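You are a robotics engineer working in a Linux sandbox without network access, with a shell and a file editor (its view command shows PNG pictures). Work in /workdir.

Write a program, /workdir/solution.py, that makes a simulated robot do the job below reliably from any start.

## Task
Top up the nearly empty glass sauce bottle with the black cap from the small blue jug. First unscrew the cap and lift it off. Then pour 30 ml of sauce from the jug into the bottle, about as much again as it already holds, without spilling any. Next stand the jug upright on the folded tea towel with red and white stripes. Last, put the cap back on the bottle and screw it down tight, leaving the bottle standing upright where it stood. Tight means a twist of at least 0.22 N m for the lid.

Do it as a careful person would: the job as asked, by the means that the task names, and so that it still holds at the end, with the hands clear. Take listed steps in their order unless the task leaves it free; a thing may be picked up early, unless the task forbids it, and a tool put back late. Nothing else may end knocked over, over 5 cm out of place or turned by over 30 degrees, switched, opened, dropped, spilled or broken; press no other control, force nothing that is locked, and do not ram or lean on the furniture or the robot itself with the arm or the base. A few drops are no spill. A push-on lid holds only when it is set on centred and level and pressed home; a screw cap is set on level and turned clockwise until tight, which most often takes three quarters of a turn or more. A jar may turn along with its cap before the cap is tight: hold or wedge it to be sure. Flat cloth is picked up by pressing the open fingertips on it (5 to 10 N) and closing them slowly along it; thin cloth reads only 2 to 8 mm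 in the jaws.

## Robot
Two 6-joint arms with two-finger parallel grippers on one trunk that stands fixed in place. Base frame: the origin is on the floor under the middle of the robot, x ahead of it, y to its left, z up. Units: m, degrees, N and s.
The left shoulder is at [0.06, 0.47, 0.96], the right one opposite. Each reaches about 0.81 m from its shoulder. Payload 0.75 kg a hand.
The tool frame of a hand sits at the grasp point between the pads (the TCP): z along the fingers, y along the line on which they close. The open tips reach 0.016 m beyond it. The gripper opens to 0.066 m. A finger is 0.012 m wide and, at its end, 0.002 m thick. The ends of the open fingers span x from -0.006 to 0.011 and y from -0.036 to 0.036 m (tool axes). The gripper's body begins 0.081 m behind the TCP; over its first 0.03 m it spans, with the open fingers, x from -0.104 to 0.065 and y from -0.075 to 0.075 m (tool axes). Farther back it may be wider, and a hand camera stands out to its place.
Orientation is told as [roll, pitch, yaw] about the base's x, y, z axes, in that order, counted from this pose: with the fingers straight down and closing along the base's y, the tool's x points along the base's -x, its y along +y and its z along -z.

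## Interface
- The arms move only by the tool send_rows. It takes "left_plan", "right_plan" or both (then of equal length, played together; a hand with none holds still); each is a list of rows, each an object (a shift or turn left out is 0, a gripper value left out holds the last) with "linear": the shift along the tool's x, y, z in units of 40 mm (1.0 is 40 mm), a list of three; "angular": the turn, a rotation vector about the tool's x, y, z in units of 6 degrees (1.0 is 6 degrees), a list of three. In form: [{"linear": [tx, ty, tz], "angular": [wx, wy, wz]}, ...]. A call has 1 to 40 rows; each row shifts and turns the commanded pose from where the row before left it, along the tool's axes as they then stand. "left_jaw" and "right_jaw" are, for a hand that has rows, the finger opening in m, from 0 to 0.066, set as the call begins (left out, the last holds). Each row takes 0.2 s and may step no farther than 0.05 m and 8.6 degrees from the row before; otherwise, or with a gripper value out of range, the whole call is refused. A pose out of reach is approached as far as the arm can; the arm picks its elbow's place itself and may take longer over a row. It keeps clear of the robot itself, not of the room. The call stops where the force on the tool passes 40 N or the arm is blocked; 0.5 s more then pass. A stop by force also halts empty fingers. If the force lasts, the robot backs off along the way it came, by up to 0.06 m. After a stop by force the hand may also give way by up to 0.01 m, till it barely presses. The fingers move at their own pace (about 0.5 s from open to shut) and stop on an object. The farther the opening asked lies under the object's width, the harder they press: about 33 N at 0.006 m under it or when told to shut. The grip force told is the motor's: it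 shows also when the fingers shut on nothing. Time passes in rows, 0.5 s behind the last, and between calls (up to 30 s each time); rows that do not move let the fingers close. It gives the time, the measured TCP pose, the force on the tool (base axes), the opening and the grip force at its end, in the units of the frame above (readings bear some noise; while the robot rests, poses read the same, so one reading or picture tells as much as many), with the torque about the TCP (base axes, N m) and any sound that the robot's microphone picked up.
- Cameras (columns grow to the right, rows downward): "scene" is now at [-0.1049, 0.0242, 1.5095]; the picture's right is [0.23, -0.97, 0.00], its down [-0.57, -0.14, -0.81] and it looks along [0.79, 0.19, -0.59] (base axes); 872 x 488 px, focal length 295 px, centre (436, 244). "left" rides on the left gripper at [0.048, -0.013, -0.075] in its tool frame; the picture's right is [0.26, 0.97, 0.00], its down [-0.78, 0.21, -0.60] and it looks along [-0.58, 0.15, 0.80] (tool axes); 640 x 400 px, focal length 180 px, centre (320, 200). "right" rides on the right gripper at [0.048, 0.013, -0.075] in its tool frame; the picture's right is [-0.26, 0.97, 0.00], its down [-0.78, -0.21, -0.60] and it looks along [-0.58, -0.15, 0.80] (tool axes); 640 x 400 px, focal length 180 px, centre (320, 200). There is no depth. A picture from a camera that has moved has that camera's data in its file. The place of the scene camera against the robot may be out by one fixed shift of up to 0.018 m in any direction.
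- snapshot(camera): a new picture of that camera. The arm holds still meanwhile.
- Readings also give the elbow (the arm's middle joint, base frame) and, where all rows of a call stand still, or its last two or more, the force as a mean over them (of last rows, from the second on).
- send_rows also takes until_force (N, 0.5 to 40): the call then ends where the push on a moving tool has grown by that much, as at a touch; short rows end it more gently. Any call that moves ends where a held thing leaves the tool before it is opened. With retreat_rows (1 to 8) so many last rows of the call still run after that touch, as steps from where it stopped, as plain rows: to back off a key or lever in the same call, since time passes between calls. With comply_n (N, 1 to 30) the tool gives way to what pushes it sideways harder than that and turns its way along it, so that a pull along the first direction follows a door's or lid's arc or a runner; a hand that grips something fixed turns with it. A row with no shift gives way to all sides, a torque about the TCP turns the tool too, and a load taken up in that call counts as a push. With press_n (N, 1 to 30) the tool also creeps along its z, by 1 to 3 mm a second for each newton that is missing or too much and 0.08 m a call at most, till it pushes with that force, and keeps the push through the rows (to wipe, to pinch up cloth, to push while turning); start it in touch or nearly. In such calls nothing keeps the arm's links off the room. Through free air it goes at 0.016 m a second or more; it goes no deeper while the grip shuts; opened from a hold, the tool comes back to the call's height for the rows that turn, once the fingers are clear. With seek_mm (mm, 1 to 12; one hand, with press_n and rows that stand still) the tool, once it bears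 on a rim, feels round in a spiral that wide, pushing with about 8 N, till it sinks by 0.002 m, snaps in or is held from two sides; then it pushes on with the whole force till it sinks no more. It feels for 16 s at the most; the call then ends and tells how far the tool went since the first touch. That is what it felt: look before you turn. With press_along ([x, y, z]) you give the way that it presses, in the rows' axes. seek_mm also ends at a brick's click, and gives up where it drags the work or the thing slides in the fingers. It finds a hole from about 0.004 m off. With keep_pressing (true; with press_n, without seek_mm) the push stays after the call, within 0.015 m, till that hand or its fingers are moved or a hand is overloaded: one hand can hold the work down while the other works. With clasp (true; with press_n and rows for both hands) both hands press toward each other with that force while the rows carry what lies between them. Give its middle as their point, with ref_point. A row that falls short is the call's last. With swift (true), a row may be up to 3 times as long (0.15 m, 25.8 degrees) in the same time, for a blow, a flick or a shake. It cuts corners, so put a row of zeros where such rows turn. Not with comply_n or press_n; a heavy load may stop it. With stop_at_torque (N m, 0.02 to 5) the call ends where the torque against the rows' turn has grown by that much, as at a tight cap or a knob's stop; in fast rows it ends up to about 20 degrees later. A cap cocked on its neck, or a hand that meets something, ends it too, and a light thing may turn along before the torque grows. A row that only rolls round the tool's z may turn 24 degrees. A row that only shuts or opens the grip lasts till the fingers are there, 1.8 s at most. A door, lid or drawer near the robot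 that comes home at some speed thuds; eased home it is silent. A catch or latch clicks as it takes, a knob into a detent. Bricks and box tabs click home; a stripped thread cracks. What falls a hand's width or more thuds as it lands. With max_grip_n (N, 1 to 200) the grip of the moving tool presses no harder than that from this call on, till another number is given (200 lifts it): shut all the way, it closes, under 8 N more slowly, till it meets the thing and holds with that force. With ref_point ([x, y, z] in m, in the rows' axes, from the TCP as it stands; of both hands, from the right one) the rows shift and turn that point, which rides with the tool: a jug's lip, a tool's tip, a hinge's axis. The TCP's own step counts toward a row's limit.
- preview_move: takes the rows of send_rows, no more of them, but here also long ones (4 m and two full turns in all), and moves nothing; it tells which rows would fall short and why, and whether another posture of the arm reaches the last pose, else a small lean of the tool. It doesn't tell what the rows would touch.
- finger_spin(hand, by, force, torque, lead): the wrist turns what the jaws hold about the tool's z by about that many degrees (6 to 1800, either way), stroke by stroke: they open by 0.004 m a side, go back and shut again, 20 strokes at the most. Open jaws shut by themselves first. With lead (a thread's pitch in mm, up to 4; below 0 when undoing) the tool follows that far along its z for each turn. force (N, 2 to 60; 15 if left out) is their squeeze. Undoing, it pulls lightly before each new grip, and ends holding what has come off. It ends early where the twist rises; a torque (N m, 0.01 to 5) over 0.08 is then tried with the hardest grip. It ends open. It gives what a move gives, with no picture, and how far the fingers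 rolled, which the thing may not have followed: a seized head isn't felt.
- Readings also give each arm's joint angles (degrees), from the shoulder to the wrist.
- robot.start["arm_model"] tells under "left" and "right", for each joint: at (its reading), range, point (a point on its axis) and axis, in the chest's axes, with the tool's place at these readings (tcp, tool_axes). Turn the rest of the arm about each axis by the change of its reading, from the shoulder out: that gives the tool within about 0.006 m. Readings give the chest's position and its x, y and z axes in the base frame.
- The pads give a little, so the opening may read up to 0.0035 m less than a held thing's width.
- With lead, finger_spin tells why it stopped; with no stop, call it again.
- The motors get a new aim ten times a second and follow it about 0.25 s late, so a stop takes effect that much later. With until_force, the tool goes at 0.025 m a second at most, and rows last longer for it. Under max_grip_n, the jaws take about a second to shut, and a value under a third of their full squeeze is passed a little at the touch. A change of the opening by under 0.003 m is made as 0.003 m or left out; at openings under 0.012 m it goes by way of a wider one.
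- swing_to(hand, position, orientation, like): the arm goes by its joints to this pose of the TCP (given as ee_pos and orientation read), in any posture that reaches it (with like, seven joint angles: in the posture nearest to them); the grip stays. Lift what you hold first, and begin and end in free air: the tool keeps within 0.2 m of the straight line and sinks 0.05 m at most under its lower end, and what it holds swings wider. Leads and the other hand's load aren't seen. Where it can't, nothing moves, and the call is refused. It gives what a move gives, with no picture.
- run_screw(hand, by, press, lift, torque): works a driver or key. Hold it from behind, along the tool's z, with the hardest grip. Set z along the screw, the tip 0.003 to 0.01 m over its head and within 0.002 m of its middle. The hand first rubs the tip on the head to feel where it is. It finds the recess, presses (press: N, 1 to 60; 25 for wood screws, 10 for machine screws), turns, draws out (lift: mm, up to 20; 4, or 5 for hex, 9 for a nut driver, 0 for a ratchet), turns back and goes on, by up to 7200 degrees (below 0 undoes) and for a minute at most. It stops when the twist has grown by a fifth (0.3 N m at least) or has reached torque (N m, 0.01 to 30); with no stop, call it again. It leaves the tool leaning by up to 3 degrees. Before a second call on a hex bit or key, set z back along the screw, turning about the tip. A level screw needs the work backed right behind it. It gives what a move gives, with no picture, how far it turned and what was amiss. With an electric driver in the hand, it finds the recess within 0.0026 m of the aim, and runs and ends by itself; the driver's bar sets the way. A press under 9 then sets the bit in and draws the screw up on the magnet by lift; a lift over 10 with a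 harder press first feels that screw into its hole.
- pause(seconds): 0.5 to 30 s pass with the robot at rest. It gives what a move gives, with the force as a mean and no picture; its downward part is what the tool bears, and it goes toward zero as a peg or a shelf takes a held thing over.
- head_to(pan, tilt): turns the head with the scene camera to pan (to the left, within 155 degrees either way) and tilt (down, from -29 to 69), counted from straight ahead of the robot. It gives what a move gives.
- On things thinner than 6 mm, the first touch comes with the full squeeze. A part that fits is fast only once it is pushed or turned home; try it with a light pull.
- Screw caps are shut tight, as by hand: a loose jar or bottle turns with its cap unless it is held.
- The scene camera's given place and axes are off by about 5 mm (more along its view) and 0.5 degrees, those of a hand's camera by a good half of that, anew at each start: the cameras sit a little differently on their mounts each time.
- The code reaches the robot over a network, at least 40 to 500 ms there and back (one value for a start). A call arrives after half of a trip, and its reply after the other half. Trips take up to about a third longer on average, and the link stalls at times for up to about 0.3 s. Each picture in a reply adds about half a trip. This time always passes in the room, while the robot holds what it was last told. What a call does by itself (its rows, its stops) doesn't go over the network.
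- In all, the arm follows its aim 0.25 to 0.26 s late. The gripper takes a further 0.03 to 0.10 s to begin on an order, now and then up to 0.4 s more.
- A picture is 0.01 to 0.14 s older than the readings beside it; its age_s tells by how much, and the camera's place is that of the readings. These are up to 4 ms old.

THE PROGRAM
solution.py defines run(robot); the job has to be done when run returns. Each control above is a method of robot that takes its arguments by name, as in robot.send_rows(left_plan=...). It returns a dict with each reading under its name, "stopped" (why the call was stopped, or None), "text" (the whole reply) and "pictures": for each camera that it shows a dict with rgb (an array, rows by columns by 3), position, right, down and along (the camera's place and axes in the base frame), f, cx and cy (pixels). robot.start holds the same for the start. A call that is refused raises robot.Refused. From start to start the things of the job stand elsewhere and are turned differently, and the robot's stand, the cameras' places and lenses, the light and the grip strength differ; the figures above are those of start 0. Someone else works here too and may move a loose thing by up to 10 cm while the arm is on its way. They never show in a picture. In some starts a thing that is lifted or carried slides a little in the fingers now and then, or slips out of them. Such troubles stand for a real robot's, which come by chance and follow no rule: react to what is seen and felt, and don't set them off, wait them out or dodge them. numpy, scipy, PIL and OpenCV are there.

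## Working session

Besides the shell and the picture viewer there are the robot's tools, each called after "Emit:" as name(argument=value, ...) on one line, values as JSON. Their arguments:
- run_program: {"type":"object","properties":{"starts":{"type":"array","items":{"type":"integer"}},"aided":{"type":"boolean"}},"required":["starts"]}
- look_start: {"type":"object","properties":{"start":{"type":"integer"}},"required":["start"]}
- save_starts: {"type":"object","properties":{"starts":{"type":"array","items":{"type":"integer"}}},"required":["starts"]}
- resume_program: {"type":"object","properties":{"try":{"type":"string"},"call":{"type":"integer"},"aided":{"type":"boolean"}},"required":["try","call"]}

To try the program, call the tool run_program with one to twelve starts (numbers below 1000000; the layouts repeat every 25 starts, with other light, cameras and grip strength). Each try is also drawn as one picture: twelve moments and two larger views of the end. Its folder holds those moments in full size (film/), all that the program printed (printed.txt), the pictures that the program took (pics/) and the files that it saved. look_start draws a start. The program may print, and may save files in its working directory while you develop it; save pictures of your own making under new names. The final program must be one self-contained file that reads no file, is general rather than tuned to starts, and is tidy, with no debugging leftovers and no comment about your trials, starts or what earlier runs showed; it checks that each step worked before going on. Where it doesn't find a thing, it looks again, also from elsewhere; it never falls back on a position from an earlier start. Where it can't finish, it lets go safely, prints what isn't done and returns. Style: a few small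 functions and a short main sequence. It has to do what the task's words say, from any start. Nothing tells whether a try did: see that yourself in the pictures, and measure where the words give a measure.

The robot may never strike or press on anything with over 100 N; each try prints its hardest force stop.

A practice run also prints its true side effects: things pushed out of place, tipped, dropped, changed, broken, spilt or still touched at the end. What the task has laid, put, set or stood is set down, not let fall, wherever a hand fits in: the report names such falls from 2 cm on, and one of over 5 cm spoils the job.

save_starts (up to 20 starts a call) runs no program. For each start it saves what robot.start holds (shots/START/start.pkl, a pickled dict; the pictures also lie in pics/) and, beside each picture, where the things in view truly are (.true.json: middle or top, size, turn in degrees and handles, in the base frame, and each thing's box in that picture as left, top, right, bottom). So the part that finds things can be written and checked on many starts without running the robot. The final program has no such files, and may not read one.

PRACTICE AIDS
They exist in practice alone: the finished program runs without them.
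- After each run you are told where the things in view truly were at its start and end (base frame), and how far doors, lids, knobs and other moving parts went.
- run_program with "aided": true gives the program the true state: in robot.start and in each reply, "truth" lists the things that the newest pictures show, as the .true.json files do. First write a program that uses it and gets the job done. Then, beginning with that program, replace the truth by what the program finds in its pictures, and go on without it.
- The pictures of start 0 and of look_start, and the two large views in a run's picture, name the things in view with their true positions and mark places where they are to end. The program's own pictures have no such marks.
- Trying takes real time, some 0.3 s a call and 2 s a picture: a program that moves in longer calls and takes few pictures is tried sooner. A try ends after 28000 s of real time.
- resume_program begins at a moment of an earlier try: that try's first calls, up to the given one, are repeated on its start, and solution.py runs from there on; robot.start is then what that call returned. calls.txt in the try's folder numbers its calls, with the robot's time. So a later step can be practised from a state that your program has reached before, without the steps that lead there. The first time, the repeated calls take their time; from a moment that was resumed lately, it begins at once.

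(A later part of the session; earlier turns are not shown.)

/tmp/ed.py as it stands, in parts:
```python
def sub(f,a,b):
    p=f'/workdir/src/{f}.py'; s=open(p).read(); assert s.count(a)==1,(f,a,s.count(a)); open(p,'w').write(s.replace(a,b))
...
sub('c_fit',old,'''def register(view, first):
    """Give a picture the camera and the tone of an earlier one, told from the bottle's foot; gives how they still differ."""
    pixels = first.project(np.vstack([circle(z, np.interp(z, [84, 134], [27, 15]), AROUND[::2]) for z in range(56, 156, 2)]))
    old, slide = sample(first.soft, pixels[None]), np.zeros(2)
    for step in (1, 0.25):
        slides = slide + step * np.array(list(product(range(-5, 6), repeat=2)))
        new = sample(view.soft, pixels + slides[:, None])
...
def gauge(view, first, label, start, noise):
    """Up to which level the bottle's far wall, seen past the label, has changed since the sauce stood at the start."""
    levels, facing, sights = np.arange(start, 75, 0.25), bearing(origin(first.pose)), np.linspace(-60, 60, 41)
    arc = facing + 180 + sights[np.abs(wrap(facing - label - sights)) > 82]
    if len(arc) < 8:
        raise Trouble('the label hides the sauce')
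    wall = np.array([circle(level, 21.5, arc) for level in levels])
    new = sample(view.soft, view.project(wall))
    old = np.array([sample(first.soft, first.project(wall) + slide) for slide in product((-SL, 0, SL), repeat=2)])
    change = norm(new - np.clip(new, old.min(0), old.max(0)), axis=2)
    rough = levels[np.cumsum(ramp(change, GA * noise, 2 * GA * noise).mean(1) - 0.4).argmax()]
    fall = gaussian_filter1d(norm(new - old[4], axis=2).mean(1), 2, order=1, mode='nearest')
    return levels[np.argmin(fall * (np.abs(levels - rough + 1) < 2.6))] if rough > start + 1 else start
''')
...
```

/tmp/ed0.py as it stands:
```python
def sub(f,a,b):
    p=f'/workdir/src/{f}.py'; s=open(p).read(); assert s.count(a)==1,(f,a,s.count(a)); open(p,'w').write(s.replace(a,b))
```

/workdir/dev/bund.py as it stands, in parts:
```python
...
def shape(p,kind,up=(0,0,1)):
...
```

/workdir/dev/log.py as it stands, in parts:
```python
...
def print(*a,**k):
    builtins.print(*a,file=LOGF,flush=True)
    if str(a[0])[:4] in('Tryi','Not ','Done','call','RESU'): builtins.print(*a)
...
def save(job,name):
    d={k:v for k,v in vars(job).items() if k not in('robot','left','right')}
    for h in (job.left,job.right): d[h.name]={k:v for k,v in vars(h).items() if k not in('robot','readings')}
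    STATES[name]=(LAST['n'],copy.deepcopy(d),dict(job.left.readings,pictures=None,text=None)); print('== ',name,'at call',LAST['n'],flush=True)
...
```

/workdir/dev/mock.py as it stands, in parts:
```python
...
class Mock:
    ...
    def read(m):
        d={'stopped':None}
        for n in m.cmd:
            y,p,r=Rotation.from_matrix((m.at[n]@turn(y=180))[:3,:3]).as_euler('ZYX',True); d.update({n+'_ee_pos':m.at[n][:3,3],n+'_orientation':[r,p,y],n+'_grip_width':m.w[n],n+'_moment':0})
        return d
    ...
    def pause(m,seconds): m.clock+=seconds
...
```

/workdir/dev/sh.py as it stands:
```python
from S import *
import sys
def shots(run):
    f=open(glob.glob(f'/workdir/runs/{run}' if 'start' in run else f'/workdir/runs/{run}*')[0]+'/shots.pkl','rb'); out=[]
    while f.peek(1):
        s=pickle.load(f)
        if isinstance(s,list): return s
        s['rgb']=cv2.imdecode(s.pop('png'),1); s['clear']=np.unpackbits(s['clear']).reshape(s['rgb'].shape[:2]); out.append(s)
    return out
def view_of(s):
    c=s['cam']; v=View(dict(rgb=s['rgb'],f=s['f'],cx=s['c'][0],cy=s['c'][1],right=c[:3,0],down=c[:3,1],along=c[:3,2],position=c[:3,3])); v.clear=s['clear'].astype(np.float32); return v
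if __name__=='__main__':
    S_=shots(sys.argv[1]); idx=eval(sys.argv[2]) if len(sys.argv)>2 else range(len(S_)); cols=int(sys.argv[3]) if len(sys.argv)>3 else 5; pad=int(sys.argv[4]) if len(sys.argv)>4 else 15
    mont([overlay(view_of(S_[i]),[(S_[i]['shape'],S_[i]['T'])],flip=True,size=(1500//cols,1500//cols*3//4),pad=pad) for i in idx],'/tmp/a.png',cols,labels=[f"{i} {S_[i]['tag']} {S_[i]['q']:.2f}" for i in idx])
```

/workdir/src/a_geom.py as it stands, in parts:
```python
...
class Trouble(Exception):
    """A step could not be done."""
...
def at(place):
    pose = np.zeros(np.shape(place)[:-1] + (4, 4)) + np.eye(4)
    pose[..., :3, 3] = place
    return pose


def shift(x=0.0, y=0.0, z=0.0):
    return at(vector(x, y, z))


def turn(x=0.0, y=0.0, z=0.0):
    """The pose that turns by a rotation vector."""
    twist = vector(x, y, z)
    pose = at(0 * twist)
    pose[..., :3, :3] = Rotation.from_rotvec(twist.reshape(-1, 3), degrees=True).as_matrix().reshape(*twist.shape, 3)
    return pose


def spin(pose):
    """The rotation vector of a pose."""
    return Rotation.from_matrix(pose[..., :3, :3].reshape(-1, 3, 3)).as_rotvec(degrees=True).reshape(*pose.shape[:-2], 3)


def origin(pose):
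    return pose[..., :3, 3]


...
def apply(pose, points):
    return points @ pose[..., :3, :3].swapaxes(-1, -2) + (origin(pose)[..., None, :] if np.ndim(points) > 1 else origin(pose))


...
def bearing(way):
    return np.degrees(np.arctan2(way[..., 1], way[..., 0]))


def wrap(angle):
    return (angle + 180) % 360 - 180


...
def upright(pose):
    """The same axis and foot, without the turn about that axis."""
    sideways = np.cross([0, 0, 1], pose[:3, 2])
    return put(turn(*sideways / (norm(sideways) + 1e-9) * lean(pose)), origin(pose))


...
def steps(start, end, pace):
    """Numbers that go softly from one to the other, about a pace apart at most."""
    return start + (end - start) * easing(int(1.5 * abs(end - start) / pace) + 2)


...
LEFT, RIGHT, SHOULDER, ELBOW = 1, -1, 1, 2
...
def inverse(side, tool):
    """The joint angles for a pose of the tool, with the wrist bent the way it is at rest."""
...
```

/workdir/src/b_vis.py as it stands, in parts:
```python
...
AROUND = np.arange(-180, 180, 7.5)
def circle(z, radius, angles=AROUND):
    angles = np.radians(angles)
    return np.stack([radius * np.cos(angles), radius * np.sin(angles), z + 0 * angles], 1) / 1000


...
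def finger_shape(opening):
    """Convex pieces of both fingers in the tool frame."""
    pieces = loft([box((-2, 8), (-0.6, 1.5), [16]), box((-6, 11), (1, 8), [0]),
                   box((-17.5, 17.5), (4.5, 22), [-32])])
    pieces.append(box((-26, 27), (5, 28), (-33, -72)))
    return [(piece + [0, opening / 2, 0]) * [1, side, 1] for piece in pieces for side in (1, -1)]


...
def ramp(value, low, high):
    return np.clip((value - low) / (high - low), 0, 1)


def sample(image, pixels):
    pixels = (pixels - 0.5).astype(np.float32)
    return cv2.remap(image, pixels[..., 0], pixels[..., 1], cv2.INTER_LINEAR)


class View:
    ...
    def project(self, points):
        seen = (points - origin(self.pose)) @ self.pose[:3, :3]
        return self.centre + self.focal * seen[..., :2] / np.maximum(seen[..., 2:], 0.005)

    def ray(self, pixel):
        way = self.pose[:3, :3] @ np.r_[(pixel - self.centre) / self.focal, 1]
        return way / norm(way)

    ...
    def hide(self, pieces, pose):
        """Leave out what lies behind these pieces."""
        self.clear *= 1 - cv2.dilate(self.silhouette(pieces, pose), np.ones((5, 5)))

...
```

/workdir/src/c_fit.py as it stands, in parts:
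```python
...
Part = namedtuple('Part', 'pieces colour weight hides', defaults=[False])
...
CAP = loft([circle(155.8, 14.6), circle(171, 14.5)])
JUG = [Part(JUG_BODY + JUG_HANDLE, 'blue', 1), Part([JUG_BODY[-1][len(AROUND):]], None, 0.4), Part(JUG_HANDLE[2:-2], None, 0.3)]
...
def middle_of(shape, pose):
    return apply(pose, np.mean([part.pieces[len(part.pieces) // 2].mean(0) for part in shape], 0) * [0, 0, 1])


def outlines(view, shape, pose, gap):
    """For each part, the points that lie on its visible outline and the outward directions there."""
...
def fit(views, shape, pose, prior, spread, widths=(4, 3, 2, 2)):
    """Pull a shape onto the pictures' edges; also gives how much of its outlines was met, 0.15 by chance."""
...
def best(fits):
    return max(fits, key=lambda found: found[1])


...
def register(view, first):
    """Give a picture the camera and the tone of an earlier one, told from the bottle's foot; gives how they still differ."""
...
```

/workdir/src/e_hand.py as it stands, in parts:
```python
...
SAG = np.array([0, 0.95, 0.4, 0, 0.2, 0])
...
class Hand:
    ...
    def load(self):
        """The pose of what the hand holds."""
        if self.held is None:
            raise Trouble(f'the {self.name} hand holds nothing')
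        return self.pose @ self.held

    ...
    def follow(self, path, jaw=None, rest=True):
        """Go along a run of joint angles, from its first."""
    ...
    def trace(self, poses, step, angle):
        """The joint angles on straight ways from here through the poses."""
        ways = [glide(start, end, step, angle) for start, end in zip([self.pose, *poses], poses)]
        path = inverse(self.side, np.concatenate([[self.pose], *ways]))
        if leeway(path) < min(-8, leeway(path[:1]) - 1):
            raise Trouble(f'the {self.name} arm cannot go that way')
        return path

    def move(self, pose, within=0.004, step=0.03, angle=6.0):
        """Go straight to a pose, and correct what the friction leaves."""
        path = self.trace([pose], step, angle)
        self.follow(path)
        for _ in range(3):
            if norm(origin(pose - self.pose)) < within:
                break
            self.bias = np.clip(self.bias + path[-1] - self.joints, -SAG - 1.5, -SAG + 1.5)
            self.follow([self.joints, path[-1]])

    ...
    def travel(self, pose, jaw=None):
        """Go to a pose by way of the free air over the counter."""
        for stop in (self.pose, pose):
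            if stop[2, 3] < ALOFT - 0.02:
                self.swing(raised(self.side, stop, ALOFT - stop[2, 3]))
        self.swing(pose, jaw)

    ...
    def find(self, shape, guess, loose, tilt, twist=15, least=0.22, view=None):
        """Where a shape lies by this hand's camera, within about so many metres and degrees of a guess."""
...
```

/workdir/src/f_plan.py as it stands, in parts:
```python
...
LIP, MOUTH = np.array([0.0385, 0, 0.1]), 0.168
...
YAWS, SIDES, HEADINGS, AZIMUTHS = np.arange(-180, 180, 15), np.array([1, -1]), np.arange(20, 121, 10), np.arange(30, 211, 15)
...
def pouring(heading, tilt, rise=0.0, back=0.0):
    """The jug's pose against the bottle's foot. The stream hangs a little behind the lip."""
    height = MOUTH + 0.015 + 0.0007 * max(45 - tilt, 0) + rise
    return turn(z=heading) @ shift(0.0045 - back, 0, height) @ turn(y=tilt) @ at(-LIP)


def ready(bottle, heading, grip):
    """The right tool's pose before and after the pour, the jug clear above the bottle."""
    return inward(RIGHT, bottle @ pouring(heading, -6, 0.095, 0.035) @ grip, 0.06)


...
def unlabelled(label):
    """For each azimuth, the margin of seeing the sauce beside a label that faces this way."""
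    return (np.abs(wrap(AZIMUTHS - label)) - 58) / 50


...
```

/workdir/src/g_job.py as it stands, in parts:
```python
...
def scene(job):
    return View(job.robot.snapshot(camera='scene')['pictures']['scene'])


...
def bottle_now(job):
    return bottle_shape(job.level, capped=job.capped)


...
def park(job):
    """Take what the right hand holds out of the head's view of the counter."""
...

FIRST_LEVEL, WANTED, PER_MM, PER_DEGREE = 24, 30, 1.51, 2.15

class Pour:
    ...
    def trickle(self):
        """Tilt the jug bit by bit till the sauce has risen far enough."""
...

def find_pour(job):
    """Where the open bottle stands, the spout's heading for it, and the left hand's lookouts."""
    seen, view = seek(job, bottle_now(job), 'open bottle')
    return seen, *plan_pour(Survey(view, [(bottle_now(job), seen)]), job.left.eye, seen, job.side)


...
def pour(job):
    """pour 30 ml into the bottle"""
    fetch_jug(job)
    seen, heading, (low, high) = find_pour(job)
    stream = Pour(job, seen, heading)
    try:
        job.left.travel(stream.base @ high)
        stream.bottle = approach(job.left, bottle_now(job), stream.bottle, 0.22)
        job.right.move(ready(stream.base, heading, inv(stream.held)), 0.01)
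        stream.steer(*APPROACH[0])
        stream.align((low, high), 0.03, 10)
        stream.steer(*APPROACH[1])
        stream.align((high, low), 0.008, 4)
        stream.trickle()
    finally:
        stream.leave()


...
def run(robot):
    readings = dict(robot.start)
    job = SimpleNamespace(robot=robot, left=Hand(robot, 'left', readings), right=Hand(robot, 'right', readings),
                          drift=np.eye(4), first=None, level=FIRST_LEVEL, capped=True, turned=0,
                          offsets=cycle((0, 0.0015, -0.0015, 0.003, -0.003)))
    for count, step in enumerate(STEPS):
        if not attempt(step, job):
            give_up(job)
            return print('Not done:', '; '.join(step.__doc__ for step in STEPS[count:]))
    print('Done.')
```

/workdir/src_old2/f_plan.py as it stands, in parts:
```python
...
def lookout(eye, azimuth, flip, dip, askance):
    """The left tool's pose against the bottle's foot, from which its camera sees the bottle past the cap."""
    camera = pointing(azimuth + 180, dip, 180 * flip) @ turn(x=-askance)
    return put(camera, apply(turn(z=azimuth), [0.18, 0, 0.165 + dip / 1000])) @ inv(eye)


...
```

```bash
cd /workdir; cat /tmp/ed0.py - > /tmp/ed.py <<'E'
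sub('c_fit','''    """Give a picture the camera and the tone of an earlier one, told from the bottle's foot; gives how they still differ."""
    pixels = first.project(np.vstack([circle(z, np.interp(z, [84, 134], [27, 15]), AROUND[::2]) for z in range(56, 156, 2)]))
    old, slide = sample(first.soft, pixels[None]), np.zeros(2)
''','''    """Give a picture the camera and the tone of an earlier one, told from the bottle's foot; gives how they still differ."""
    points = np.vstack([circle(z, np.interp(z, [84, 134], [27, 15]), AROUND[::2]) for z in range(56, 156, 2)])
    pixels = first.project(points)
    old, slide = sample(first.soft, pixels[None]), (view.project(points) - pixels).mean(0)
''')
sub('c_fit',"product(range(-5, 6), repeat=2)","product(range(-4, 5), repeat=2)")
sub('c_fit',"wall = np.array([circle(level, 21.5, arc) for level in levels])","wall = np.array([circle(level + 2.5, 21.5, arc) for level in levels])")
sub('c_fit',"np.arange(start, 75, 0.25)","np.arange(start - 2.5, 70, 0.25)")
sub('c_fit',"product((-SL, 0, SL), repeat=2)","product((-0.5, 0, 0.5), repeat=2)")
sub('c_fit',"ramp(change, GA * noise, 2 * GA * noise)","ramp(change / noise, 1.5, 3)")
sub('c_fit',"    return levels[np.argmin(fall * (np.abs(levels - rough + 1) < 2.6))] if rough > start + 1 else start","    return max(levels[np.argmin(fall * (np.abs(levels - rough + 1) < 2.6))], start)")
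sub('f_plan',"0.0007 * max(45 - tilt, 0)","0.0007 * np.maximum(45 - tilt, 0)")
sub('f_plan',"(np.abs(wrap(AZIMUTHS - label)) - 58) / 50","(np.abs(wrap(AZIMUTHS - label)) - 55) / 70")
s=open('/workdir/src/g_job.py').read()
a=s.index("FIRST_LEVEL, WANTED"); b=s.index("def find_pour")
s=s[:a]+'''FIRST_LEVEL, WANTED, PER_MM, PER_DEGREE = 24, 30, 1.51, 4


def lacking(job):
    """How many millilitres are still to be poured."""
    return WANTED - PER_MM * (job.level - FIRST_LEVEL)


class Pour:
    """The jug over the open bottle, watched by the left hand. Pictures and the jug are told from the bottle's foot."""

    def __init__(self, job, seen, heading):
        self.job, self.left, self.right, self.heading = job, job.left, job.right, heading
        self.bottle, self.base, self.held = job.drift @ seen, upright(job.drift @ seen), job.right.held
        self.start, self.first, self.tilt, self.goal = job.level, None, 0, None

    @property
    def jug(self):
        return inv(self.base) @ self.right.pose @ self.held

    def tool(self, *stage):
        return self.base @ pouring(self.heading, *stage) @ inv(self.held)

    def steer(self, tilt, *offsets):
        tool = self.tool(tilt, *offsets)
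        self.right.move(tool, 0.002, 0.01, 2)
        self.tilt, self.goal = tilt, inverse(RIGHT, tool)

    def tip(self, by):
        """Turn the jug about its lip, with no rest in which the stream could break off."""
        path = [self.goal, *inverse(RIGHT, self.tool(steps(self.tilt, self.tilt + by, 4)))]
        self.right.correct(0.4 * (self.goal - self.right.joints))
        self.tilt, self.goal = self.tilt + by, path[-1]
        self.right.follow(path, rest=False)

    def look(self, lookout=None):
        """A picture from where the left hand is, or from a lookout."""
        if lookout is not None and norm(origin(upright(self.bottle) @ lookout - self.left.pose)) > 0.015:
            self.left.move(upright(self.bottle) @ lookout, 0.01)
        view = self.left.look()
        if lookout is not None:
            self.bottle = self.left.find(bottle_now(self.job), self.bottle, 0.01, 4, view=view)
        view.pose = inv(upright(self.bottle)) @ view.pose
        return view

    def align(self, lookouts, loose, tilt):
        """Find the jug from two heights, as one picture does not tell how far away it is."""
        views = [self.look(lookout) for lookout in lookouts]
        jug = self.left.find(JUG, self.jug, loose, tilt, tilt, view=views[0])
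        depths = np.outer(np.linspace(-0.02, 0.02, 9), views[0].ray(views[0].project(middle_of(JUG, jug))))
        jug, quality = best(fit(views, JUG, guess, jug, [0.02] * 3 + [10] * 3) for guess in at(depths) @ jug)
        if quality < 0.22:
            raise Trouble('the two pictures of the jug do not agree')
        self.base = at(apply(self.right.pose @ self.held, LIP) - apply(jug, LIP))
        self.held, self.first = inv(self.right.pose) @ self.base @ jug, views[-1]

    def track(self, view):
        """Correct the lip's place across the line of sight."""
        jug, quality = fit([view], JUG, self.jug, self.jug, [0.005] * 3 + [2.5] * 3)
        lip = apply(jug if quality > 0.24 else self.left.find(JUG, self.jug, 0.005, 2.5, 2.5, view=view), LIP)
        miss, sight = lip - apply(self.jug, LIP), view.ray(view.project(lip))
        miss -= sight * (miss @ sight)
        if norm(miss) > 0.008:
            raise Trouble('the jug has slid in the fingers')
        self.base = at(-miss) @ self.base

    def watch(self):
        """Read the sauce's level and follow the lip; gives how much has run since the last look."""
        job, view, bottle = self.job, self.look(), inv(upright(self.bottle)) @ self.bottle
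        noise, before = register(view, self.first), lacking(job)
        if fit([view], bottle_now(job), bottle, bottle, [0.001] * 3 + [0.5] * 3)[1] < 0.2:
            raise Trouble('the bottle is no longer under the spout')
        job.level = gauge(view, self.first, bearing(bottle[:3, 0]), self.start, noise)
        self.track(view)
        return before - lacking(job)

    def dose(self, slack):
        """Tilt on till enough has run or is on its way, or till more sauce is dammed up at the lip than is lacking."""
        job = self.job
        self.steer(job.brim - 4 if job.brim else 36)
        run = self.watch()
        try:
            while lacking(job) > 1 + 0.6 * run and self.tilt < (job.brim or 58) + slack + lacking(job) / PER_DEGREE:
                self.tip(np.clip((lacking(job) - run) / 12, 0.6, 2))
                run = self.watch()
                job.brim = self.tilt if run > 1.2 else job.brim
        finally:
            self.tip(max(-14, 32 - self.tilt))
            job.robot.pause(seconds=2)

    def fill(self):
        for slack in np.arange(0, 8, 1.5):
            self.dose(slack)
            self.watch()
            if lacking(self.job) < 4.5:
                return
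        raise Trouble('the jug gives no more sauce')

    def leave(self):
        """Right the jug, and take both hands away."""
        if self.right.held is not None and self.tilt:
            self.right.move(ready(self.base, self.heading, inv(self.held)), 0.01)
            park(self.job)
        self.left.travel(waiting(LEFT))


'''+s[b:]
open('/workdir/src/g_job.py','w').write(s)
sub('g_job',"stream.trickle()","stream.fill()")
sub('g_job',"level=FIRST_LEVEL, capped","level=FIRST_LEVEL, brim=None, capped")
sub('e_hand','''            self.bias = np.clip(self.bias + path[-1] - self.joints, -SAG - 1.5, -SAG + 1.5)
''','''            self.correct(path[-1] - self.joints)
''')
sub('e_hand','''    def move(self, pose,''','''    def correct(self, miss):
        self.bias = np.clip(self.bias + miss, -SAG - 1.5, -SAG + 1.5)

    def move(self, pose,''')
E
python3 /tmp/ed.py; cat dev/k11.py | cut -c1-260; echo; cat dev/k12.py | cut -c1-260; cat dev/k8.py | cut -c1-260
```

```text
from sh import *
LID=[Part([circle(15.2,14.4)],None,.7,True),Part([p-[0,0,.1558] for p in CAP],'black',1)]
for r in sys.argv[1:]:
    st=pickle.load(open(f'../runs/{r}/states.pkl','rb'))
    if 'stand_bottle' not in st: continue
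    n0,d,_=st['stand_bottle']; eye,held=d['left']['eye'],d['left']['held']; T={t['n']:t for t in pickle.load(open(f'../runs/{r}/trace.pkl','rb'))}
    S_=[s for s in shots(r) if s['rgb'].shape[0]==400 and abs(s['readings']['left_grip_width']-.0283)<.001 and T[s['n']]['args']['camera']=='left']; S_=list({s['n']:s for s in S_}.values())
    print('==',r,origin(held)*1000); pose=held; last=None
    for s in S_:
        v=view_of(s); v.pose=eye; v.centre=np.array([320.,200.]) if 0 else v.centre; v.clear[:]=1; v.hide(finger_shape(.0283),np.eye(4))
        pose,q=best(fit([v],LID,shift(z=dz)@pose,pose,[.004,.0005,.004,1,1,1]) for dz in(0,.003))
        p=origin(pose)*1000; clock=[T[n]['clock'] for n in range(s['n'],0,-1) if 'clock' in T[n]][0]
        if last is None or np.abs(p-last).max()>.6: print(s['n'],round(clock),p.round(1)[[0,2]],round(q,2),end=' | '); last=p
    print()

from k2 import *
np.set_printoptions(precision=0)
import glob
for r in sys.argv[1:]:
    T=pickle.load(open(f'../runs/{r}/trace.pkl','rb')); print('==',r,end=' '); last=None; home=None
    for t in T:
        l=[x for x in t.get('truth') or [] if x['name']=='lid' and x['centre'][0]<.78]
        if l and 'left_ee_pos' in t and abs(t['left_grip_width']-.0283)<.001:
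            P=pose(t,'left'); d=apply(inv(P),np.array(l[0]['centre']))*1000; who=t['who'].split('/')
            if t['args'].get('left_jaw')==0 or last is not None and (norm(P-last)>.01) and (who[0] in('unscrew','screw_on') or P[1,3]>.46): print(t['n'],who[-3][:6] if len(who)>2 else who,round(d[2]),end=' | ')
            last=P
    print()
import pickle,sys,numpy as np
T=pickle.load(open(f'/workdir/runs/{sys.argv[1]}/trace.pkl','rb')); h=sys.argv[4]
for t in T[int(sys.argv[2])-1:int(sys.argv[3])]:
    if 'clock' in t:
        l=[x for x in t.get('truth') or [] if x['name']=='lid' and x['centre'][0]<.78]
        print(t['n'],t['clock'],t['who'][-40:],(t.get('stopped') or '')[:20],t.get(h+'_ee_pos'),t.get(h+'_orientation'),t.get(h+'_ft_force'),t.get(h+'_grip_width'),t.get(h+'_grasp_force'),l and l[0]['centre'])
```

```bash
cd /workdir; cat /tmp/ed0.py - > /tmp/ed.py <<'E'
sub('g_job',"def scene(job):","def waiting(side):\n    return shift(0.27, 0.27 * side, 1.22) @ turn(y=180)\n\n\ndef scene(job):")
E
python3 /tmp/ed.py; cd dev; export OMP_NUM_THREADS=1 OPENBLAS_NUM_THREADS=1; python3 k12.py $(cd ../runs; ls -d 032* 031*) 2>&1 | sed 's/ | /|/g' | cut -c1-230; python3 k11.py 032_start10 032_start39 032_start47 032_start6 032_start12 | cut -c1-400
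```

```text
== 031_start0 45 grip 14|47 unscre 14|48 withdr 14|49 move 14|50 swing 14|51 swing 14|89 swing 12|94 move 13|95 move 12|97 move 13|98 move 13|99 move 12|100 move 13|102 move 13|105 feel 13|106 feel 14|107 relax 13|122 grip 15|124 
== 031_start1 38 grip 9|40 unscre 9|41 withdr 12|42 move 12|43 swing 11|44 swing 11|81 swing 13|85 move 13|86 move 13|87 move 13|88 move 13|90 move 13|92 move 13|94 move 13|97 move 13|98 feel 13|99 feel 11|115 grip 15|117 twist 15
== 031_start10 38 grip 18|40 unscre 18|41 withdr 18|42 move 18|43 swing 16|44 swing 15|80 swing 18|85 move 18|86 move 18|87 move 18|88 move 18|90 move 18|92 move 18|93 move 18|94 move 19|95 move 19|97 move 18|98 feel 19|99 feel 18
== 031_start12 41 grip 14|43 unscre 13|44 withdr 13|45 move 13|46 swing 15|47 swing 14|84 swing 12|90 move 12|91 move 12|93 move 12|94 move 12|95 move 12|96 move 11|98 move 12|99 move 11|100 move 12|101 move 11|103 move 12|104 mov
== 031_start14 47 grip 13|49 unscre 13|50 withdr 13|51 move 13|52 swing 12|53 swing 13|90 swing 14|94 move 14|95 move 14|97 move 14|99 move 14|101 move 14|103 move 15|105 feel 14|106 feel 13|123 grip 12|125 twist 12|126 twist 12|1
== 031_start16 44 grip 12|46 unscre 11|47 withdr 12|48 move 12|49 swing 12|50 swing 12|85 swing 11|90 move 11|91 move 11|93 move 12|95 move 12|97 move 12|98 move 11|99 feel 12|100 feel 12|114 grip 13|116 twist 12|117 twist 13|118 
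== 031_start17 40 grip 15|42 unscre 16|43 withdr 15|44 move 16|45 swing 15|46 swing 15|86 swing 14|90 move 14|91 move 13|93 move 13|95 move 13|96 move 13|98 move 13|99 move 13|102 move 13|103 move 13|104 move 13|105 feel 13|106 fe
== 031_start18 44 grip 15|46 unscre 15|47 withdr 14|48 move 14|49 swing 17|50 swing 16|89 swing 14|94 move 13|95 move 13|97 move 12|99 move 13|104 move 13|105 feel 13|106 feel 14|107 withdr 14|108 move 14|110 move 13|111 move 13|1
== 031_start21 46 grip 12|48 unscre 13|49 withdr 13|50 move 13|51 swing 11|52 swing 10|84 swing 15|90 move 15|91 move 15|93 move 15|94 move 16|95 move 15|96 move 15|98 move 15|99 move 15|100 move 16|101 move 15|103 move 15|104 mov
== 031_start24 43 grip 15|45 unscre 16|46 withdr 16|47 swing 16|48 swing 16|80 swing 17|84 move 17|85 move 16|87 move 16|89 move 16|91 move 16|92 move 16|93 move 16|94 move 16|95 feel 16|96 feel 16|97 withdr 16|98 move 17|100 move
== 031_start3 60 grip 19|62 unscre 18|63 withdr 19|64 move 19|65 swing 17|66 swing 17|100 swing 20|105 move 19|106 move 19|108 move 20|109 move 19|111 move 19|113 move 20|114 feel 19|115 feel 19|131 grip 19|133 twist 19|134 twist 
== 031_start5 45 grip 14|47 unscre 14|48 withdr 14|49 move 14|50 swing 7|51 swing 6|86 swing 16|90 move 16|91 move 16|93 move 17|94 move 17|96 move 17|97 move 16|98 move 16|99 move 16|101 move 16|102 move 16|103 move 16|104 move 1
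== 032_start0 67 grip 13|69 unscre 13|70 withdr 13|71 move 14|72 swing 13|73 swing 13|
== 032_start10 90 grip 18|92 unscre 18|93 withdr 18|94 move 18|95 swing 20|96 swing 20|208 swing 24|
== 032_start12 71 grip 13|73 unscre 13|74 withdr 14|75 move 13|76 swing 15|77 swing 14|206 swing 14|287 swing 18|364 swing 18|
== 032_start15 77 grip 12|79 unscre 12|80 withdr 12|81 move 12|82 swing 11|83 swing 11|
== 032_start16 102 grip 5|104 unscre 5|105 withdr 5|106 move 5|107 swing 7|108 swing 7|
== 032_start21 75 grip 14|77 unscre 14|78 withdr 14|79 move 14|80 swing 12|81 swing 12|
== 032_start3 76 grip 16|78 unscre 16|79 withdr 16|80 move 16|81 swing 14|82 swing 14|216 swing 13|230 swing 14|328 swing 14|
== 032_start34 76 grip 20|78 unscre 21|79 withdr 20|80 move 21|81 swing 18|82 swing 17|
== 032_start39 86 grip 13|88 unscre 14|89 withdr 14|90 move 14|91 swing 14|92 swing 14|205 swing 14|277 swing 17|
== 032_start47 139 grip 16|141 unscre 16|142 withdr 16|143 move 16|144 swing 16|145 swing 16|258 swing 17|279 swing 21|353 swing 21|
== 032_start6 68 grip 7|70 unscre 7|71 withdr 7|72 move 7|73 swing 10|74 swing 10|226 swing 10|
== 032_start7 73 grip 17|75 unscre 17|76 withdr 17|77 move 17|78 swing 14|79 swing 15|194 swing 15|270 swing 14|343 swing 15|
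== 032_start10 [ 1.0286 -0.6264 20.2078]
91 268 [ 1.1 20.3] 0.32 | 137 410 [ 2.  21.2] 0.38 | 148 448 [ 1.6 22.3] 0.39 | 151 452 [ 1.3 23. ] 0.42 | 164 473 [ 1.1 23.6] 0.42 | 180 497 [ 0.9 24.3] 0.42 | 192 516 [ 0.6 25.1] 0.42 | 201 531 [ 0.4 25.7] 0.41 | 
== 032_start39 [ 2.287  -0.1257 19.8239]
87 311 [ 2.5 19.6] 0.32 | 147 525 [ 2.8 20.2] 0.45 | 209 674 [ 3.3 21.7] 0.45 | 217 701 [ 3.  22.4] 0.42 | 281 873 [ 3.7 23.1] 0.33 | 287 894 [ 3.5 24.5] 0.33 | 
== 032_start47 [-0.4329 -0.0303 22.3008]
140 499 [-0.4 22.2] 0.31 | 193 684 [-1.1 23.1] 0.47 | 200 702 [-1.4 23.8] 0.45 | 265 862 [-0.8 25.4] 0.39 | 271 884 [-1.1 26.1] 0.48 | 294 981 [-1.6 26.8] 0.49 | 
== 032_start6 [ 2.4418  0.4198 20.4509]
69 215 [ 2.4 20.5] 0.26 | 154 471 [ 2.7 21.1] 0.42 | 163 499 [ 2.9 21.9] 0.38 | 164 499 [ 3.6 21.6] 0.33 | 
== 032_start12 [ 0.3512 -0.1564 19.061 ]
72 223 [ 0.4 19. ] 0.36 | 113 363 [-0.3 19.8] 0.4 | 125 407 [-0.1 20.8] 0.48 | 209 588 [ 0.6 20.6] 0.44 | 221 644 [ 1.5 21. ] 0.48 | 290 806 [ 2.4 23.1] 0.39 | 296 833 [ 2.4 23.8] 0.43 | 301 864 [ 2.6 24.5] 0.48 | 304 873 [ 3.2 24.7] 0.51 | /workdir/dev/k11.py:4: DeprecationWarning: Pickle, copy, and deepcopy support will be removed from itertools in Python 3.14.
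  st=pickle.load(open(f'../runs/{r}/states.pkl','rb'))
```

```bash
cd /workdir/dev; export OMP_NUM_THREADS=1 OPENBLAS_NUM_THREADS=1; cat > k13.py <<'E'
from sh import *
import warnings; warnings.simplefilter('ignore')
LID=[Part([circle(171,14.4)],None,.7,True),Part(CAP,'black',1)]
for r in sys.argv[1:]:
    st=pickle.load(open(f'../runs/{r}/states.pkl','rb'))
    if 'stand_bottle' not in st: continue
    n0,d,_=st['stand_bottle']; eye,held=d['left']['eye'],d['left']['held']; T={t['n']:t for t in pickle.load(open(f'../runs/{r}/trace.pkl','rb'))}
    S_=[s for s in shots(r) if s['rgb'].shape[0]==400 and abs(s['readings']['left_grip_width']-.0283)<.001 and T[s['n']]['args']['camera']=='left' and (s['tag']!='gauge') and s['n']>n0]; S_=list({s['n']:s for s in S_}.values())
    print('==',r,(origin(held)*1000).round(1),end=' ')
    for s in S_[:14]:
        v=view_of(s); v.pose=eye; v.clear[:]=1; v.hide(finger_shape(.0283),np.eye(4))
        F=[fit([v],LID,g,g,[.0015]*3+[.3]*3,(3,2,2)) for g in held@shift(z=-.1558-np.arange(-.002,.013,.002))]
        pose,q=best(F); p=origin(pose@shift(z=.1558)-held)*1000
        print(s['n'],*p.round(1),f'q{q:.2f}',end='|')
    print()
E
python3 k13.py 032_start10 032_start39 032_start47 032_start6 032_start12 032_start3 032_start7 031_start1 031_start5 031_start21 031_start18 031_start24 031_start10| cut -c1-420
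```

```text
== 032_start10 [ 1.  -0.6 20.2] 137 -0.0 0.1 4.0 q0.42|142 -0.5 0.2 5.9 q0.43|145 -0.5 0.2 5.9 q0.43|148 -0.0 0.1 4.0 q0.41|150 -0.0 0.1 4.0 q0.41|151 -0.1 0.1 4.0 q0.43|154 -0.1 0.1 4.0 q0.42|157 -0.1 0.1 4.0 q0.43|160 -0.1 0.1 4.0 q0.42|164 -0.1 0.1 4.0 q0.42|168 -0.1 0.1 4.0 q0.42|171 -0.1 0.1 4.0 q0.42|174 -0.1 0.1 4.0 q0.41|177 -0.1 0.1 4.0 q0.42|
== 032_start39 [ 2.3 -0.1 19.8] 136 0.6 0.1 0.2 q0.43|141 0.5 0.1 0.2 q0.42|144 0.5 0.1 0.2 q0.42|147 0.5 0.0 0.2 q0.45|149 0.5 0.0 0.2 q0.45|150 0.4 0.1 0.2 q0.40|153 0.4 0.1 0.2 q0.42|156 0.4 0.1 0.2 q0.41|159 0.4 0.1 0.2 q0.41|162 0.4 0.1 0.2 q0.40|165 0.4 0.1 0.2 q0.40|169 0.4 0.1 0.2 q0.40|172 0.4 0.1 0.2 q0.40|175 0.4 0.1 0.2 q0.39|
== 032_start47 [-0.4 -0.  22.3] 188 -0.7 0.2 1.6 q0.40|193 -0.8 0.2 1.6 q0.46|195 -0.8 0.2 1.6 q0.46|197 -0.8 0.2 1.6 q0.47|199 -0.8 0.2 1.6 q0.47|200 -0.9 0.2 1.7 q0.45|204 -0.8 0.3 1.7 q0.43|208 -0.9 0.2 1.7 q0.45|211 -0.9 0.2 1.7 q0.44|214 -0.9 0.2 1.7 q0.44|217 -0.9 0.2 1.7 q0.45|220 -0.9 0.2 1.7 q0.44|224 -0.9 0.2 1.7 q0.45|227 -0.9 0.2 1.7 q0.44|
== 032_start6 [ 2.4  0.4 20.5] 148 -0.1 -0.1 0.0 q0.35|154 0.3 -0.1 0.3 q0.41|156 0.3 -0.1 0.3 q0.41|161 0.2 -0.1 2.1 q0.39|163 0.2 -0.1 2.1 q0.39|164 0.5 0.3 2.1 q0.31|168 1.1 0.0 0.6 q0.32|171 1.1 0.0 0.6 q0.33|177 0.5 0.2 2.0 q0.30|181 0.5 0.2 2.1 q0.30|184 0.5 0.2 2.0 q0.31|187 0.5 0.2 2.1 q0.31|190 1.1 0.0 0.6 q0.34|194 0.6 0.1 2.1 q0.32|
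== 032_start12 [ 0.4 -0.2 19.1] 113 -0.9 0.1 1.5 q0.39|119 -0.6 0.0 1.6 q0.41|121 -0.6 0.0 1.6 q0.41|125 -0.4 0.1 1.8 q0.48|127 -0.4 0.1 1.8 q0.48|128 -0.1 0.0 1.8 q0.44|132 -0.2 0.0 1.8 q0.44|137 -0.2 0.0 1.8 q0.44|140 -0.2 -0.0 1.8 q0.43|143 -0.2 0.0 1.8 q0.44|146 -0.2 0.0 1.8 q0.44|152 -0.1 0.0 1.8 q0.44|156 -0.2 0.0 1.8 q0.42|162 -0.2 0.0 1.9 q0.42|
== 032_start3 [ 0.5  0.2 20. ] 121 0.4 0.1 -1.7 q0.30|126 0.4 -0.1 -0.0 q0.35|128 0.4 -0.1 -0.0 q0.35|130 -0.0 0.1 1.9 q0.31|132 -0.0 0.1 1.9 q0.31|133 -0.0 -0.4 1.9 q0.30|137 0.5 -0.2 0.2 q0.33|140 0.5 -0.1 0.2 q0.31|143 -0.1 0.3 4.0 q0.30|146 0.4 -0.2 0.2 q0.30|149 0.3 -0.1 0.2 q0.30|152 0.5 -0.1 0.2 q0.30|155 0.4 -0.1 0.2 q0.29|158 0.5 -0.2 0.2 q0.31|
== 032_start7 [ 0.7 -0.4 20.9] 120 -0.3 0.2 -0.1 q0.40|125 -0.8 0.2 1.5 q0.37|127 -0.8 0.2 1.5 q0.37|129 -0.4 0.2 -0.1 q0.44|131 -0.4 0.2 -0.1 q0.44|132 -0.9 0.1 1.5 q0.38|136 -0.9 0.2 1.5 q0.37|139 -0.3 0.0 0.0 q0.37|142 -0.3 0.0 0.0 q0.36|145 -0.3 0.0 0.0 q0.37|148 -0.3 0.0 0.0 q0.36|151 -0.3 0.0 0.0 q0.35|154 -0.3 0.0 0.0 q0.37|157 -0.3 0.1 0.0 q0.37|
```

```bash
cd /workdir/dev; export OMP_NUM_THREADS=1 OPENBLAS_NUM_THREADS=1; cat > k14.py <<'E'
from sh import *
import warnings; warnings.simplefilter('ignore')
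LID=[Part([circle(171,14.4)],None,.7,True),Part(CAP,'black',1)]
ims=[]
for r,ns in (('032_start10',(91,137,151)),('032_start3',(77,121,143)),('032_start12',(72,128,304))):
    st=pickle.load(open(f'../runs/{r}/states.pkl','rb')); n0,d,_=st['stand_bottle']; eye,held=d['left']['eye'],d['left']['held']; row=[]
    for n in ns:
        s=[s for s in shots(r) if s['n']==n][0]; v=view_of(s); v.pose=eye; v.clear[:]=1; v.hide(finger_shape(.0283),np.eye(4))
        c=v.project(origin(held)-[0,0,.008]).astype(int); x0,y0=c-55; im=(np.clip(v.rgb[y0:y0+110,x0:x0+110]/255,0,1)**.55*255).astype(np.uint8); im=cv2.resize(im,None,fx=4,fy=4,interpolation=cv2.INTER_CUBIC)
        for part,P,N in outlines(v,LID,held@shift(z=-.1558),3):
            px=v.project(P); ok=sample(v.clear,px[None])[0]
            for p,o in zip((px-[x0,y0])*4,ok): cv2.circle(im,tuple(p.astype(int)),1,(0,255,0) if o>.5 else (255,0,0),-1)
        row.append(im)
    ims.append(np.hstack(row))
Image.fromarray(np.vstack(ims)).save('/tmp/a.png')
E
python3 k14.py
```

```text
(no output)
```

View /tmp/a.png

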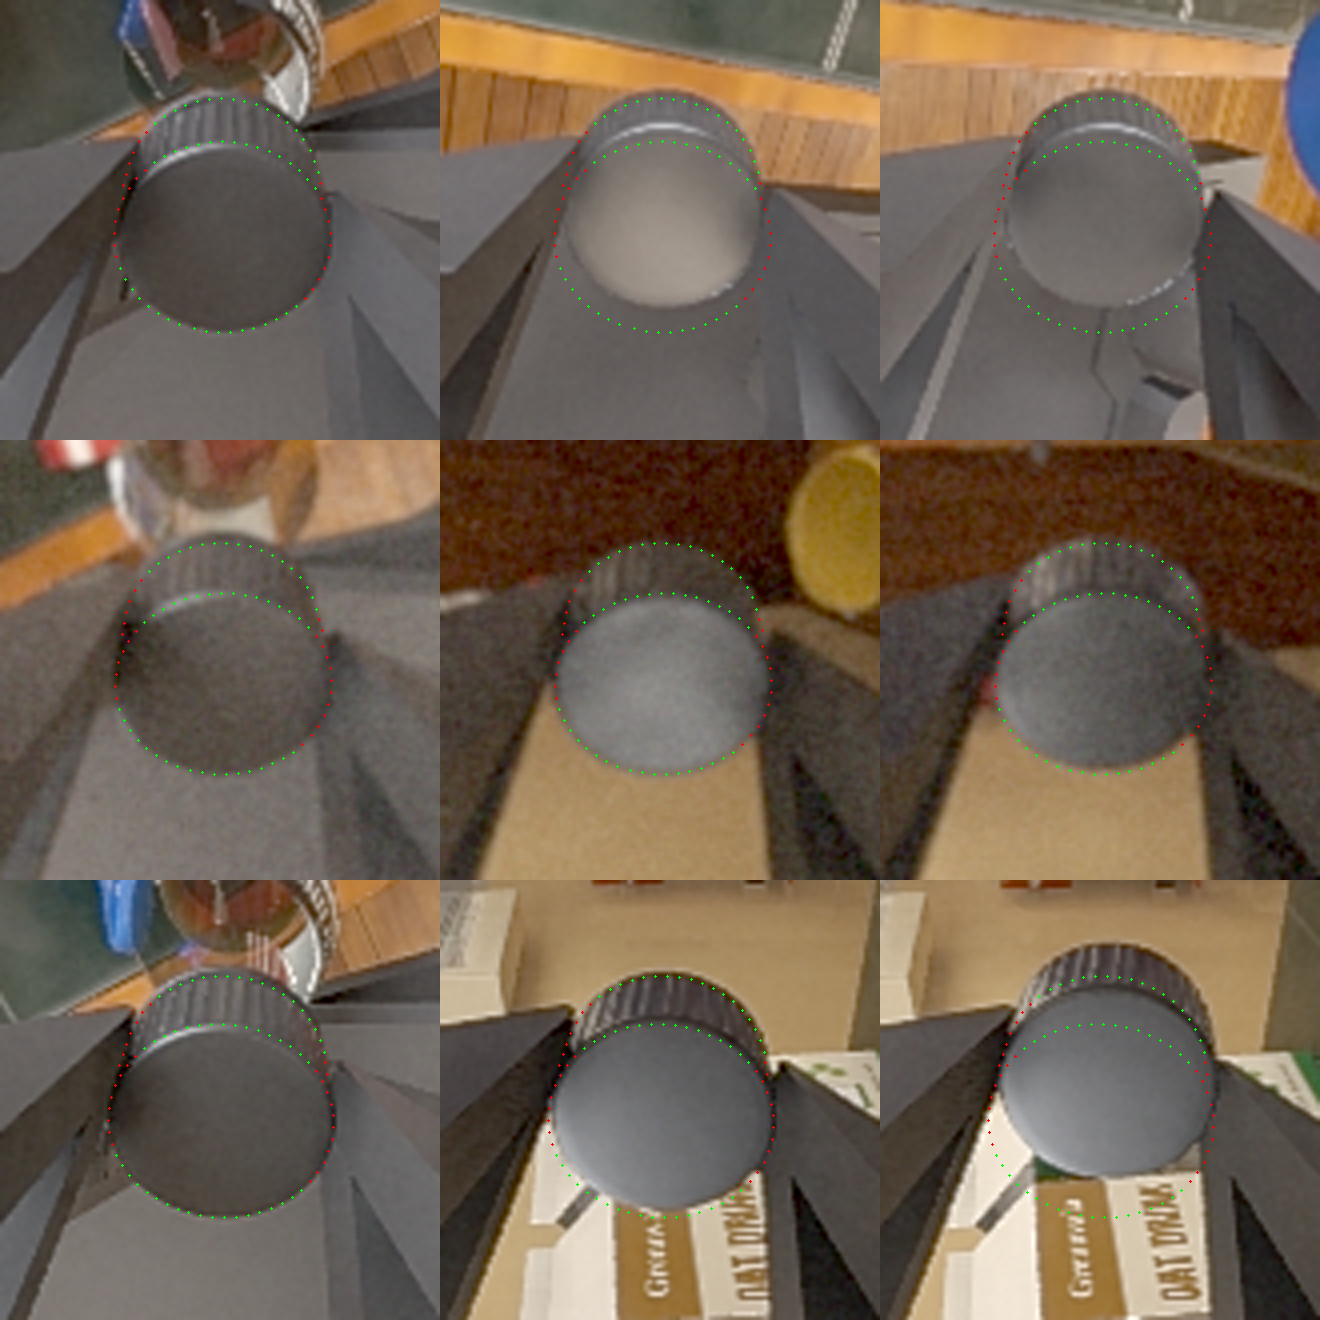

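```bash
cd /workdir/dev; export OMP_NUM_THREADS=1 OPENBLAS_NUM_THREADS=1; cat > k13.py <<'E'
from sh import *
import warnings,time; warnings.simplefilter('ignore')
LID=[Part([circle(15.2,14.4)],None,.7,True),Part([p-[0,0,.1558] for p in CAP],'black',1)]
ims=[]
for r in sys.argv[1:]:
    st=pickle.load(open(f'../runs/{r}/states.pkl','rb'))
    if 'stand_bottle' not in st: continue
    n0,d,_=st['stand_bottle']; eye,held=d['left']['eye'],d['left']['held']; T={t['n']:t for t in pickle.load(open(f'../runs/{r}/trace.pkl','rb'))}
    S_=[s for s in shots(r) if s['rgb'].shape[0]==400 and abs(s['readings']['left_grip_width']-.0283)<.001 and T[s['n']]['args']['camera']=='left' and s['tag']=='stereo' and s['n']>n0]; S_=list({s['n']:s for s in S_}.values())
    print('==',r,end=' '); row=[]
    for s in (S_[1::2]+S_*5)[:6]:
        v=view_of(s); v.pose=eye; v.clear[:]=1; v.hide(finger_shape(.0283),np.eye(4)); t=time.time()
        G=[shift(x=x,z=z)@held@turn(y=y) for x,z,y in product((-.003,0,.003),(0,.004,.008,.012),(-16,-8,0,8,16))]
        F=[fit([v],LID,g,g,[.006,.0003,.006,.3,12,.3],(4,3,2,2)) for g in G]
        pose,q=best(F); p=origin(pose-held)*1000; q0=fit([v],LID,held,held,[.0003]*3+[.3]*3)[1]
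        print(s['n'],*p.round(1)[[0,2]],round(spin(pose@inv(held))[1]),f'q{q:.2f}/{q0:.2f}',end='|')
        c=v.project(origin(held)-[0,0,.008]).astype(int); x0,y0=c-45; im=(np.clip(v.rgb[y0:y0+90,x0:x0+90]/255,0,1)**.55*255).astype(np.uint8); im=cv2.resize(im,None,fx=2.5,fy=2.5,interpolation=cv2.INTER_CUBIC)
        for part,P,N in outlines(v,LID,pose,4):
            for p in (v.project(P)-[x0,y0])*2.5: cv2.circle(im,tuple(p.astype(int)),1,(0,255,0),-1)
        row.append(im)
    print(round(time.time()-t,1)); ims.append(np.hstack(row))
Image.fromarray(np.vstack(ims)).save('/tmp/a.png')
E
python3 k13.py 032_start10 032_start39 032_start47 032_start6 032_start12 032_start3 032_start7 | cut -c1-420
```

```text
== 032_start10 145 -1.2 7.9 -2 q0.46/0.19|150 1.0 1.6 -16 q0.46/0.17|142 1.0 1.4 -16 q0.47/0.14|145 -1.2 7.9 -2 q0.46/0.19|148 1.0 1.9 -16 q0.46/0.19|150 1.0 1.6 -16 q0.46/0.17|0.5
== 032_start39 144 0.8 0.6 5 q0.43/0.26|149 0.7 0.3 1 q0.41/0.26|217 0.8 3.5 5 q0.43/0.16|221 0.5 3.2 1 q0.45/0.16|141 0.8 0.6 5 q0.40/0.26|144 0.8 0.6 5 q0.43/0.26|0.5
== 032_start47 195 -0.6 1.2 3 q0.46/0.38|199 -0.8 1.4 2 q0.47/0.33|271 -0.8 4.0 -1 q0.46/0.30|275 -1.1 4.0 -2 q0.47/0.37|291 -1.1 4.5 2 q0.49/0.35|296 -1.2 4.6 2 q0.47/0.37|0.5
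== 032_start6 156 0.5 1.1 0 q0.46/0.18|163 1.4 0.3 -3 q0.36/0.11|154 0.2 0.6 0 q0.42/0.32|156 0.5 1.1 0 q0.46/0.18|161 -0.1 3.3 0 q0.39/0.16|163 1.4 0.3 -3 q0.36/0.11|0.5
== 032_start12 121 -0.3 1.6 1 q0.45/0.35|127 0.3 1.3 2 q0.49/0.29|216 0.8 1.8 1 q0.45/0.23|220 1.2 1.3 -2 q0.50/0.18|298 2.3 5.0 2 q0.46/0.18|303 3.2 5.2 3 q0.50/0.19|0.5
== 032_start3 128 0.1 2.2 4 q0.40/0.29|132 1.6 -0.5 4 q0.37/0.21|227 1.4 0.9 4 q0.42/0.19|240 2.3 0.7 5 q0.42/0.17|244 2.8 -0.3 5 q0.40/0.15|126 1.4 -0.9 5 q0.42/0.27|0.5
== 032_start7 127 -0.7 -0.1 -1 q0.42/0.31|131 -0.8 0.7 -1 q0.41/0.32|206 -0.8 -0.3 -2 q0.38/0.23|213 -1.5 1.8 -1 q0.40/0.27|282 -1.0 -0.3 -2 q0.40/0.19|287 -1.7 1.3 -2 q0.36/0.22|0.5
```

```bash
cd /workdir/dev; export OMP_NUM_THREADS=1 OPENBLAS_NUM_THREADS=1; sed -i 's/ v.hide(finger_shape(.0283),np.eye(4));//; s/(-16,-8,0,8,16)/(0,)/; s/(0,.004,.008,.012)/np.arange(-.002,.013,.002)/; s/\[.006,.0003,.006,.3,12,.3\]/[.005,.0003,.01,.3,5,.3]/' k13.py; python3 k13.py 032_start10 032_start39 032_start47 032_start6 032_start12 032_start3 032_start7 | cut -c1-420
```

```text
== 032_start10 145 -1.3 8.5 1 q0.42/0.20|150 -1.3 8.0 0 q0.42/0.19|142 -1.2 7.6 0 q0.40/0.17|145 -1.3 8.5 1 q0.42/0.20|148 -1.3 8.4 1 q0.42/0.20|150 -1.3 8.0 0 q0.42/0.19|0.2
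== 032_start39 144 0.6 0.2 0 q0.40/0.26|149 0.5 0.5 1 q0.42/0.30|217 0.7 2.6 0 q0.40/0.16|221 0.6 2.8 0 q0.46/0.19|141 0.5 0.3 0 q0.42/0.30|144 0.6 0.2 0 q0.40/0.26|0.2
== 032_start47 195 -0.8 1.1 0 q0.44/0.37|199 -1.1 1.8 0 q0.46/0.32|271 -0.8 3.9 -1 q0.44/0.30|275 -0.8 3.7 -1 q0.45/0.36|291 -1.1 4.3 -1 q0.45/0.34|296 -1.3 4.7 1 q0.46/0.36|0.2
== 032_start6 156 0.7 0.7 0 q0.46/0.24|163 1.1 1.2 0 q0.34/0.13|154 0.1 0.9 0 q0.40/0.32|156 0.7 0.7 0 q0.46/0.24|161 0.6 0.8 0 q0.39/0.21|163 1.1 1.2 0 q0.34/0.13|0.2
== 032_start12 121 -0.7 2.2 0 q0.42/0.33|127 0.1 1.5 1 q0.47/0.32|216 0.7 2.0 1 q0.45/0.27|220 1.1 2.0 1 q0.46/0.21|298 2.0 5.4 1 q0.46/0.21|303 3.1 4.8 0 q0.49/0.21|0.2
== 032_start3 128 -0.1 1.7 2 q0.37/0.30|132 1.2 -0.5 -1 q0.35/0.24|227 0.7 1.7 2 q0.37/0.21|240 1.7 1.0 -1 q0.34/0.21|244 2.4 -0.4 0 q0.37/0.18|126 0.9 -0.8 0 q0.39/0.28|0.2
== 032_start7 127 -0.5 -0.2 -1 q0.40/0.31|131 -0.8 0.7 0 q0.38/0.32|206 -0.7 -0.2 -1 q0.37/0.25|213 -0.8 0.7 0 q0.37/0.27|282 -1.0 -0.1 -1 q0.39/0.21|287 -1.2 1.1 -1 q0.34/0.23|0.2
```

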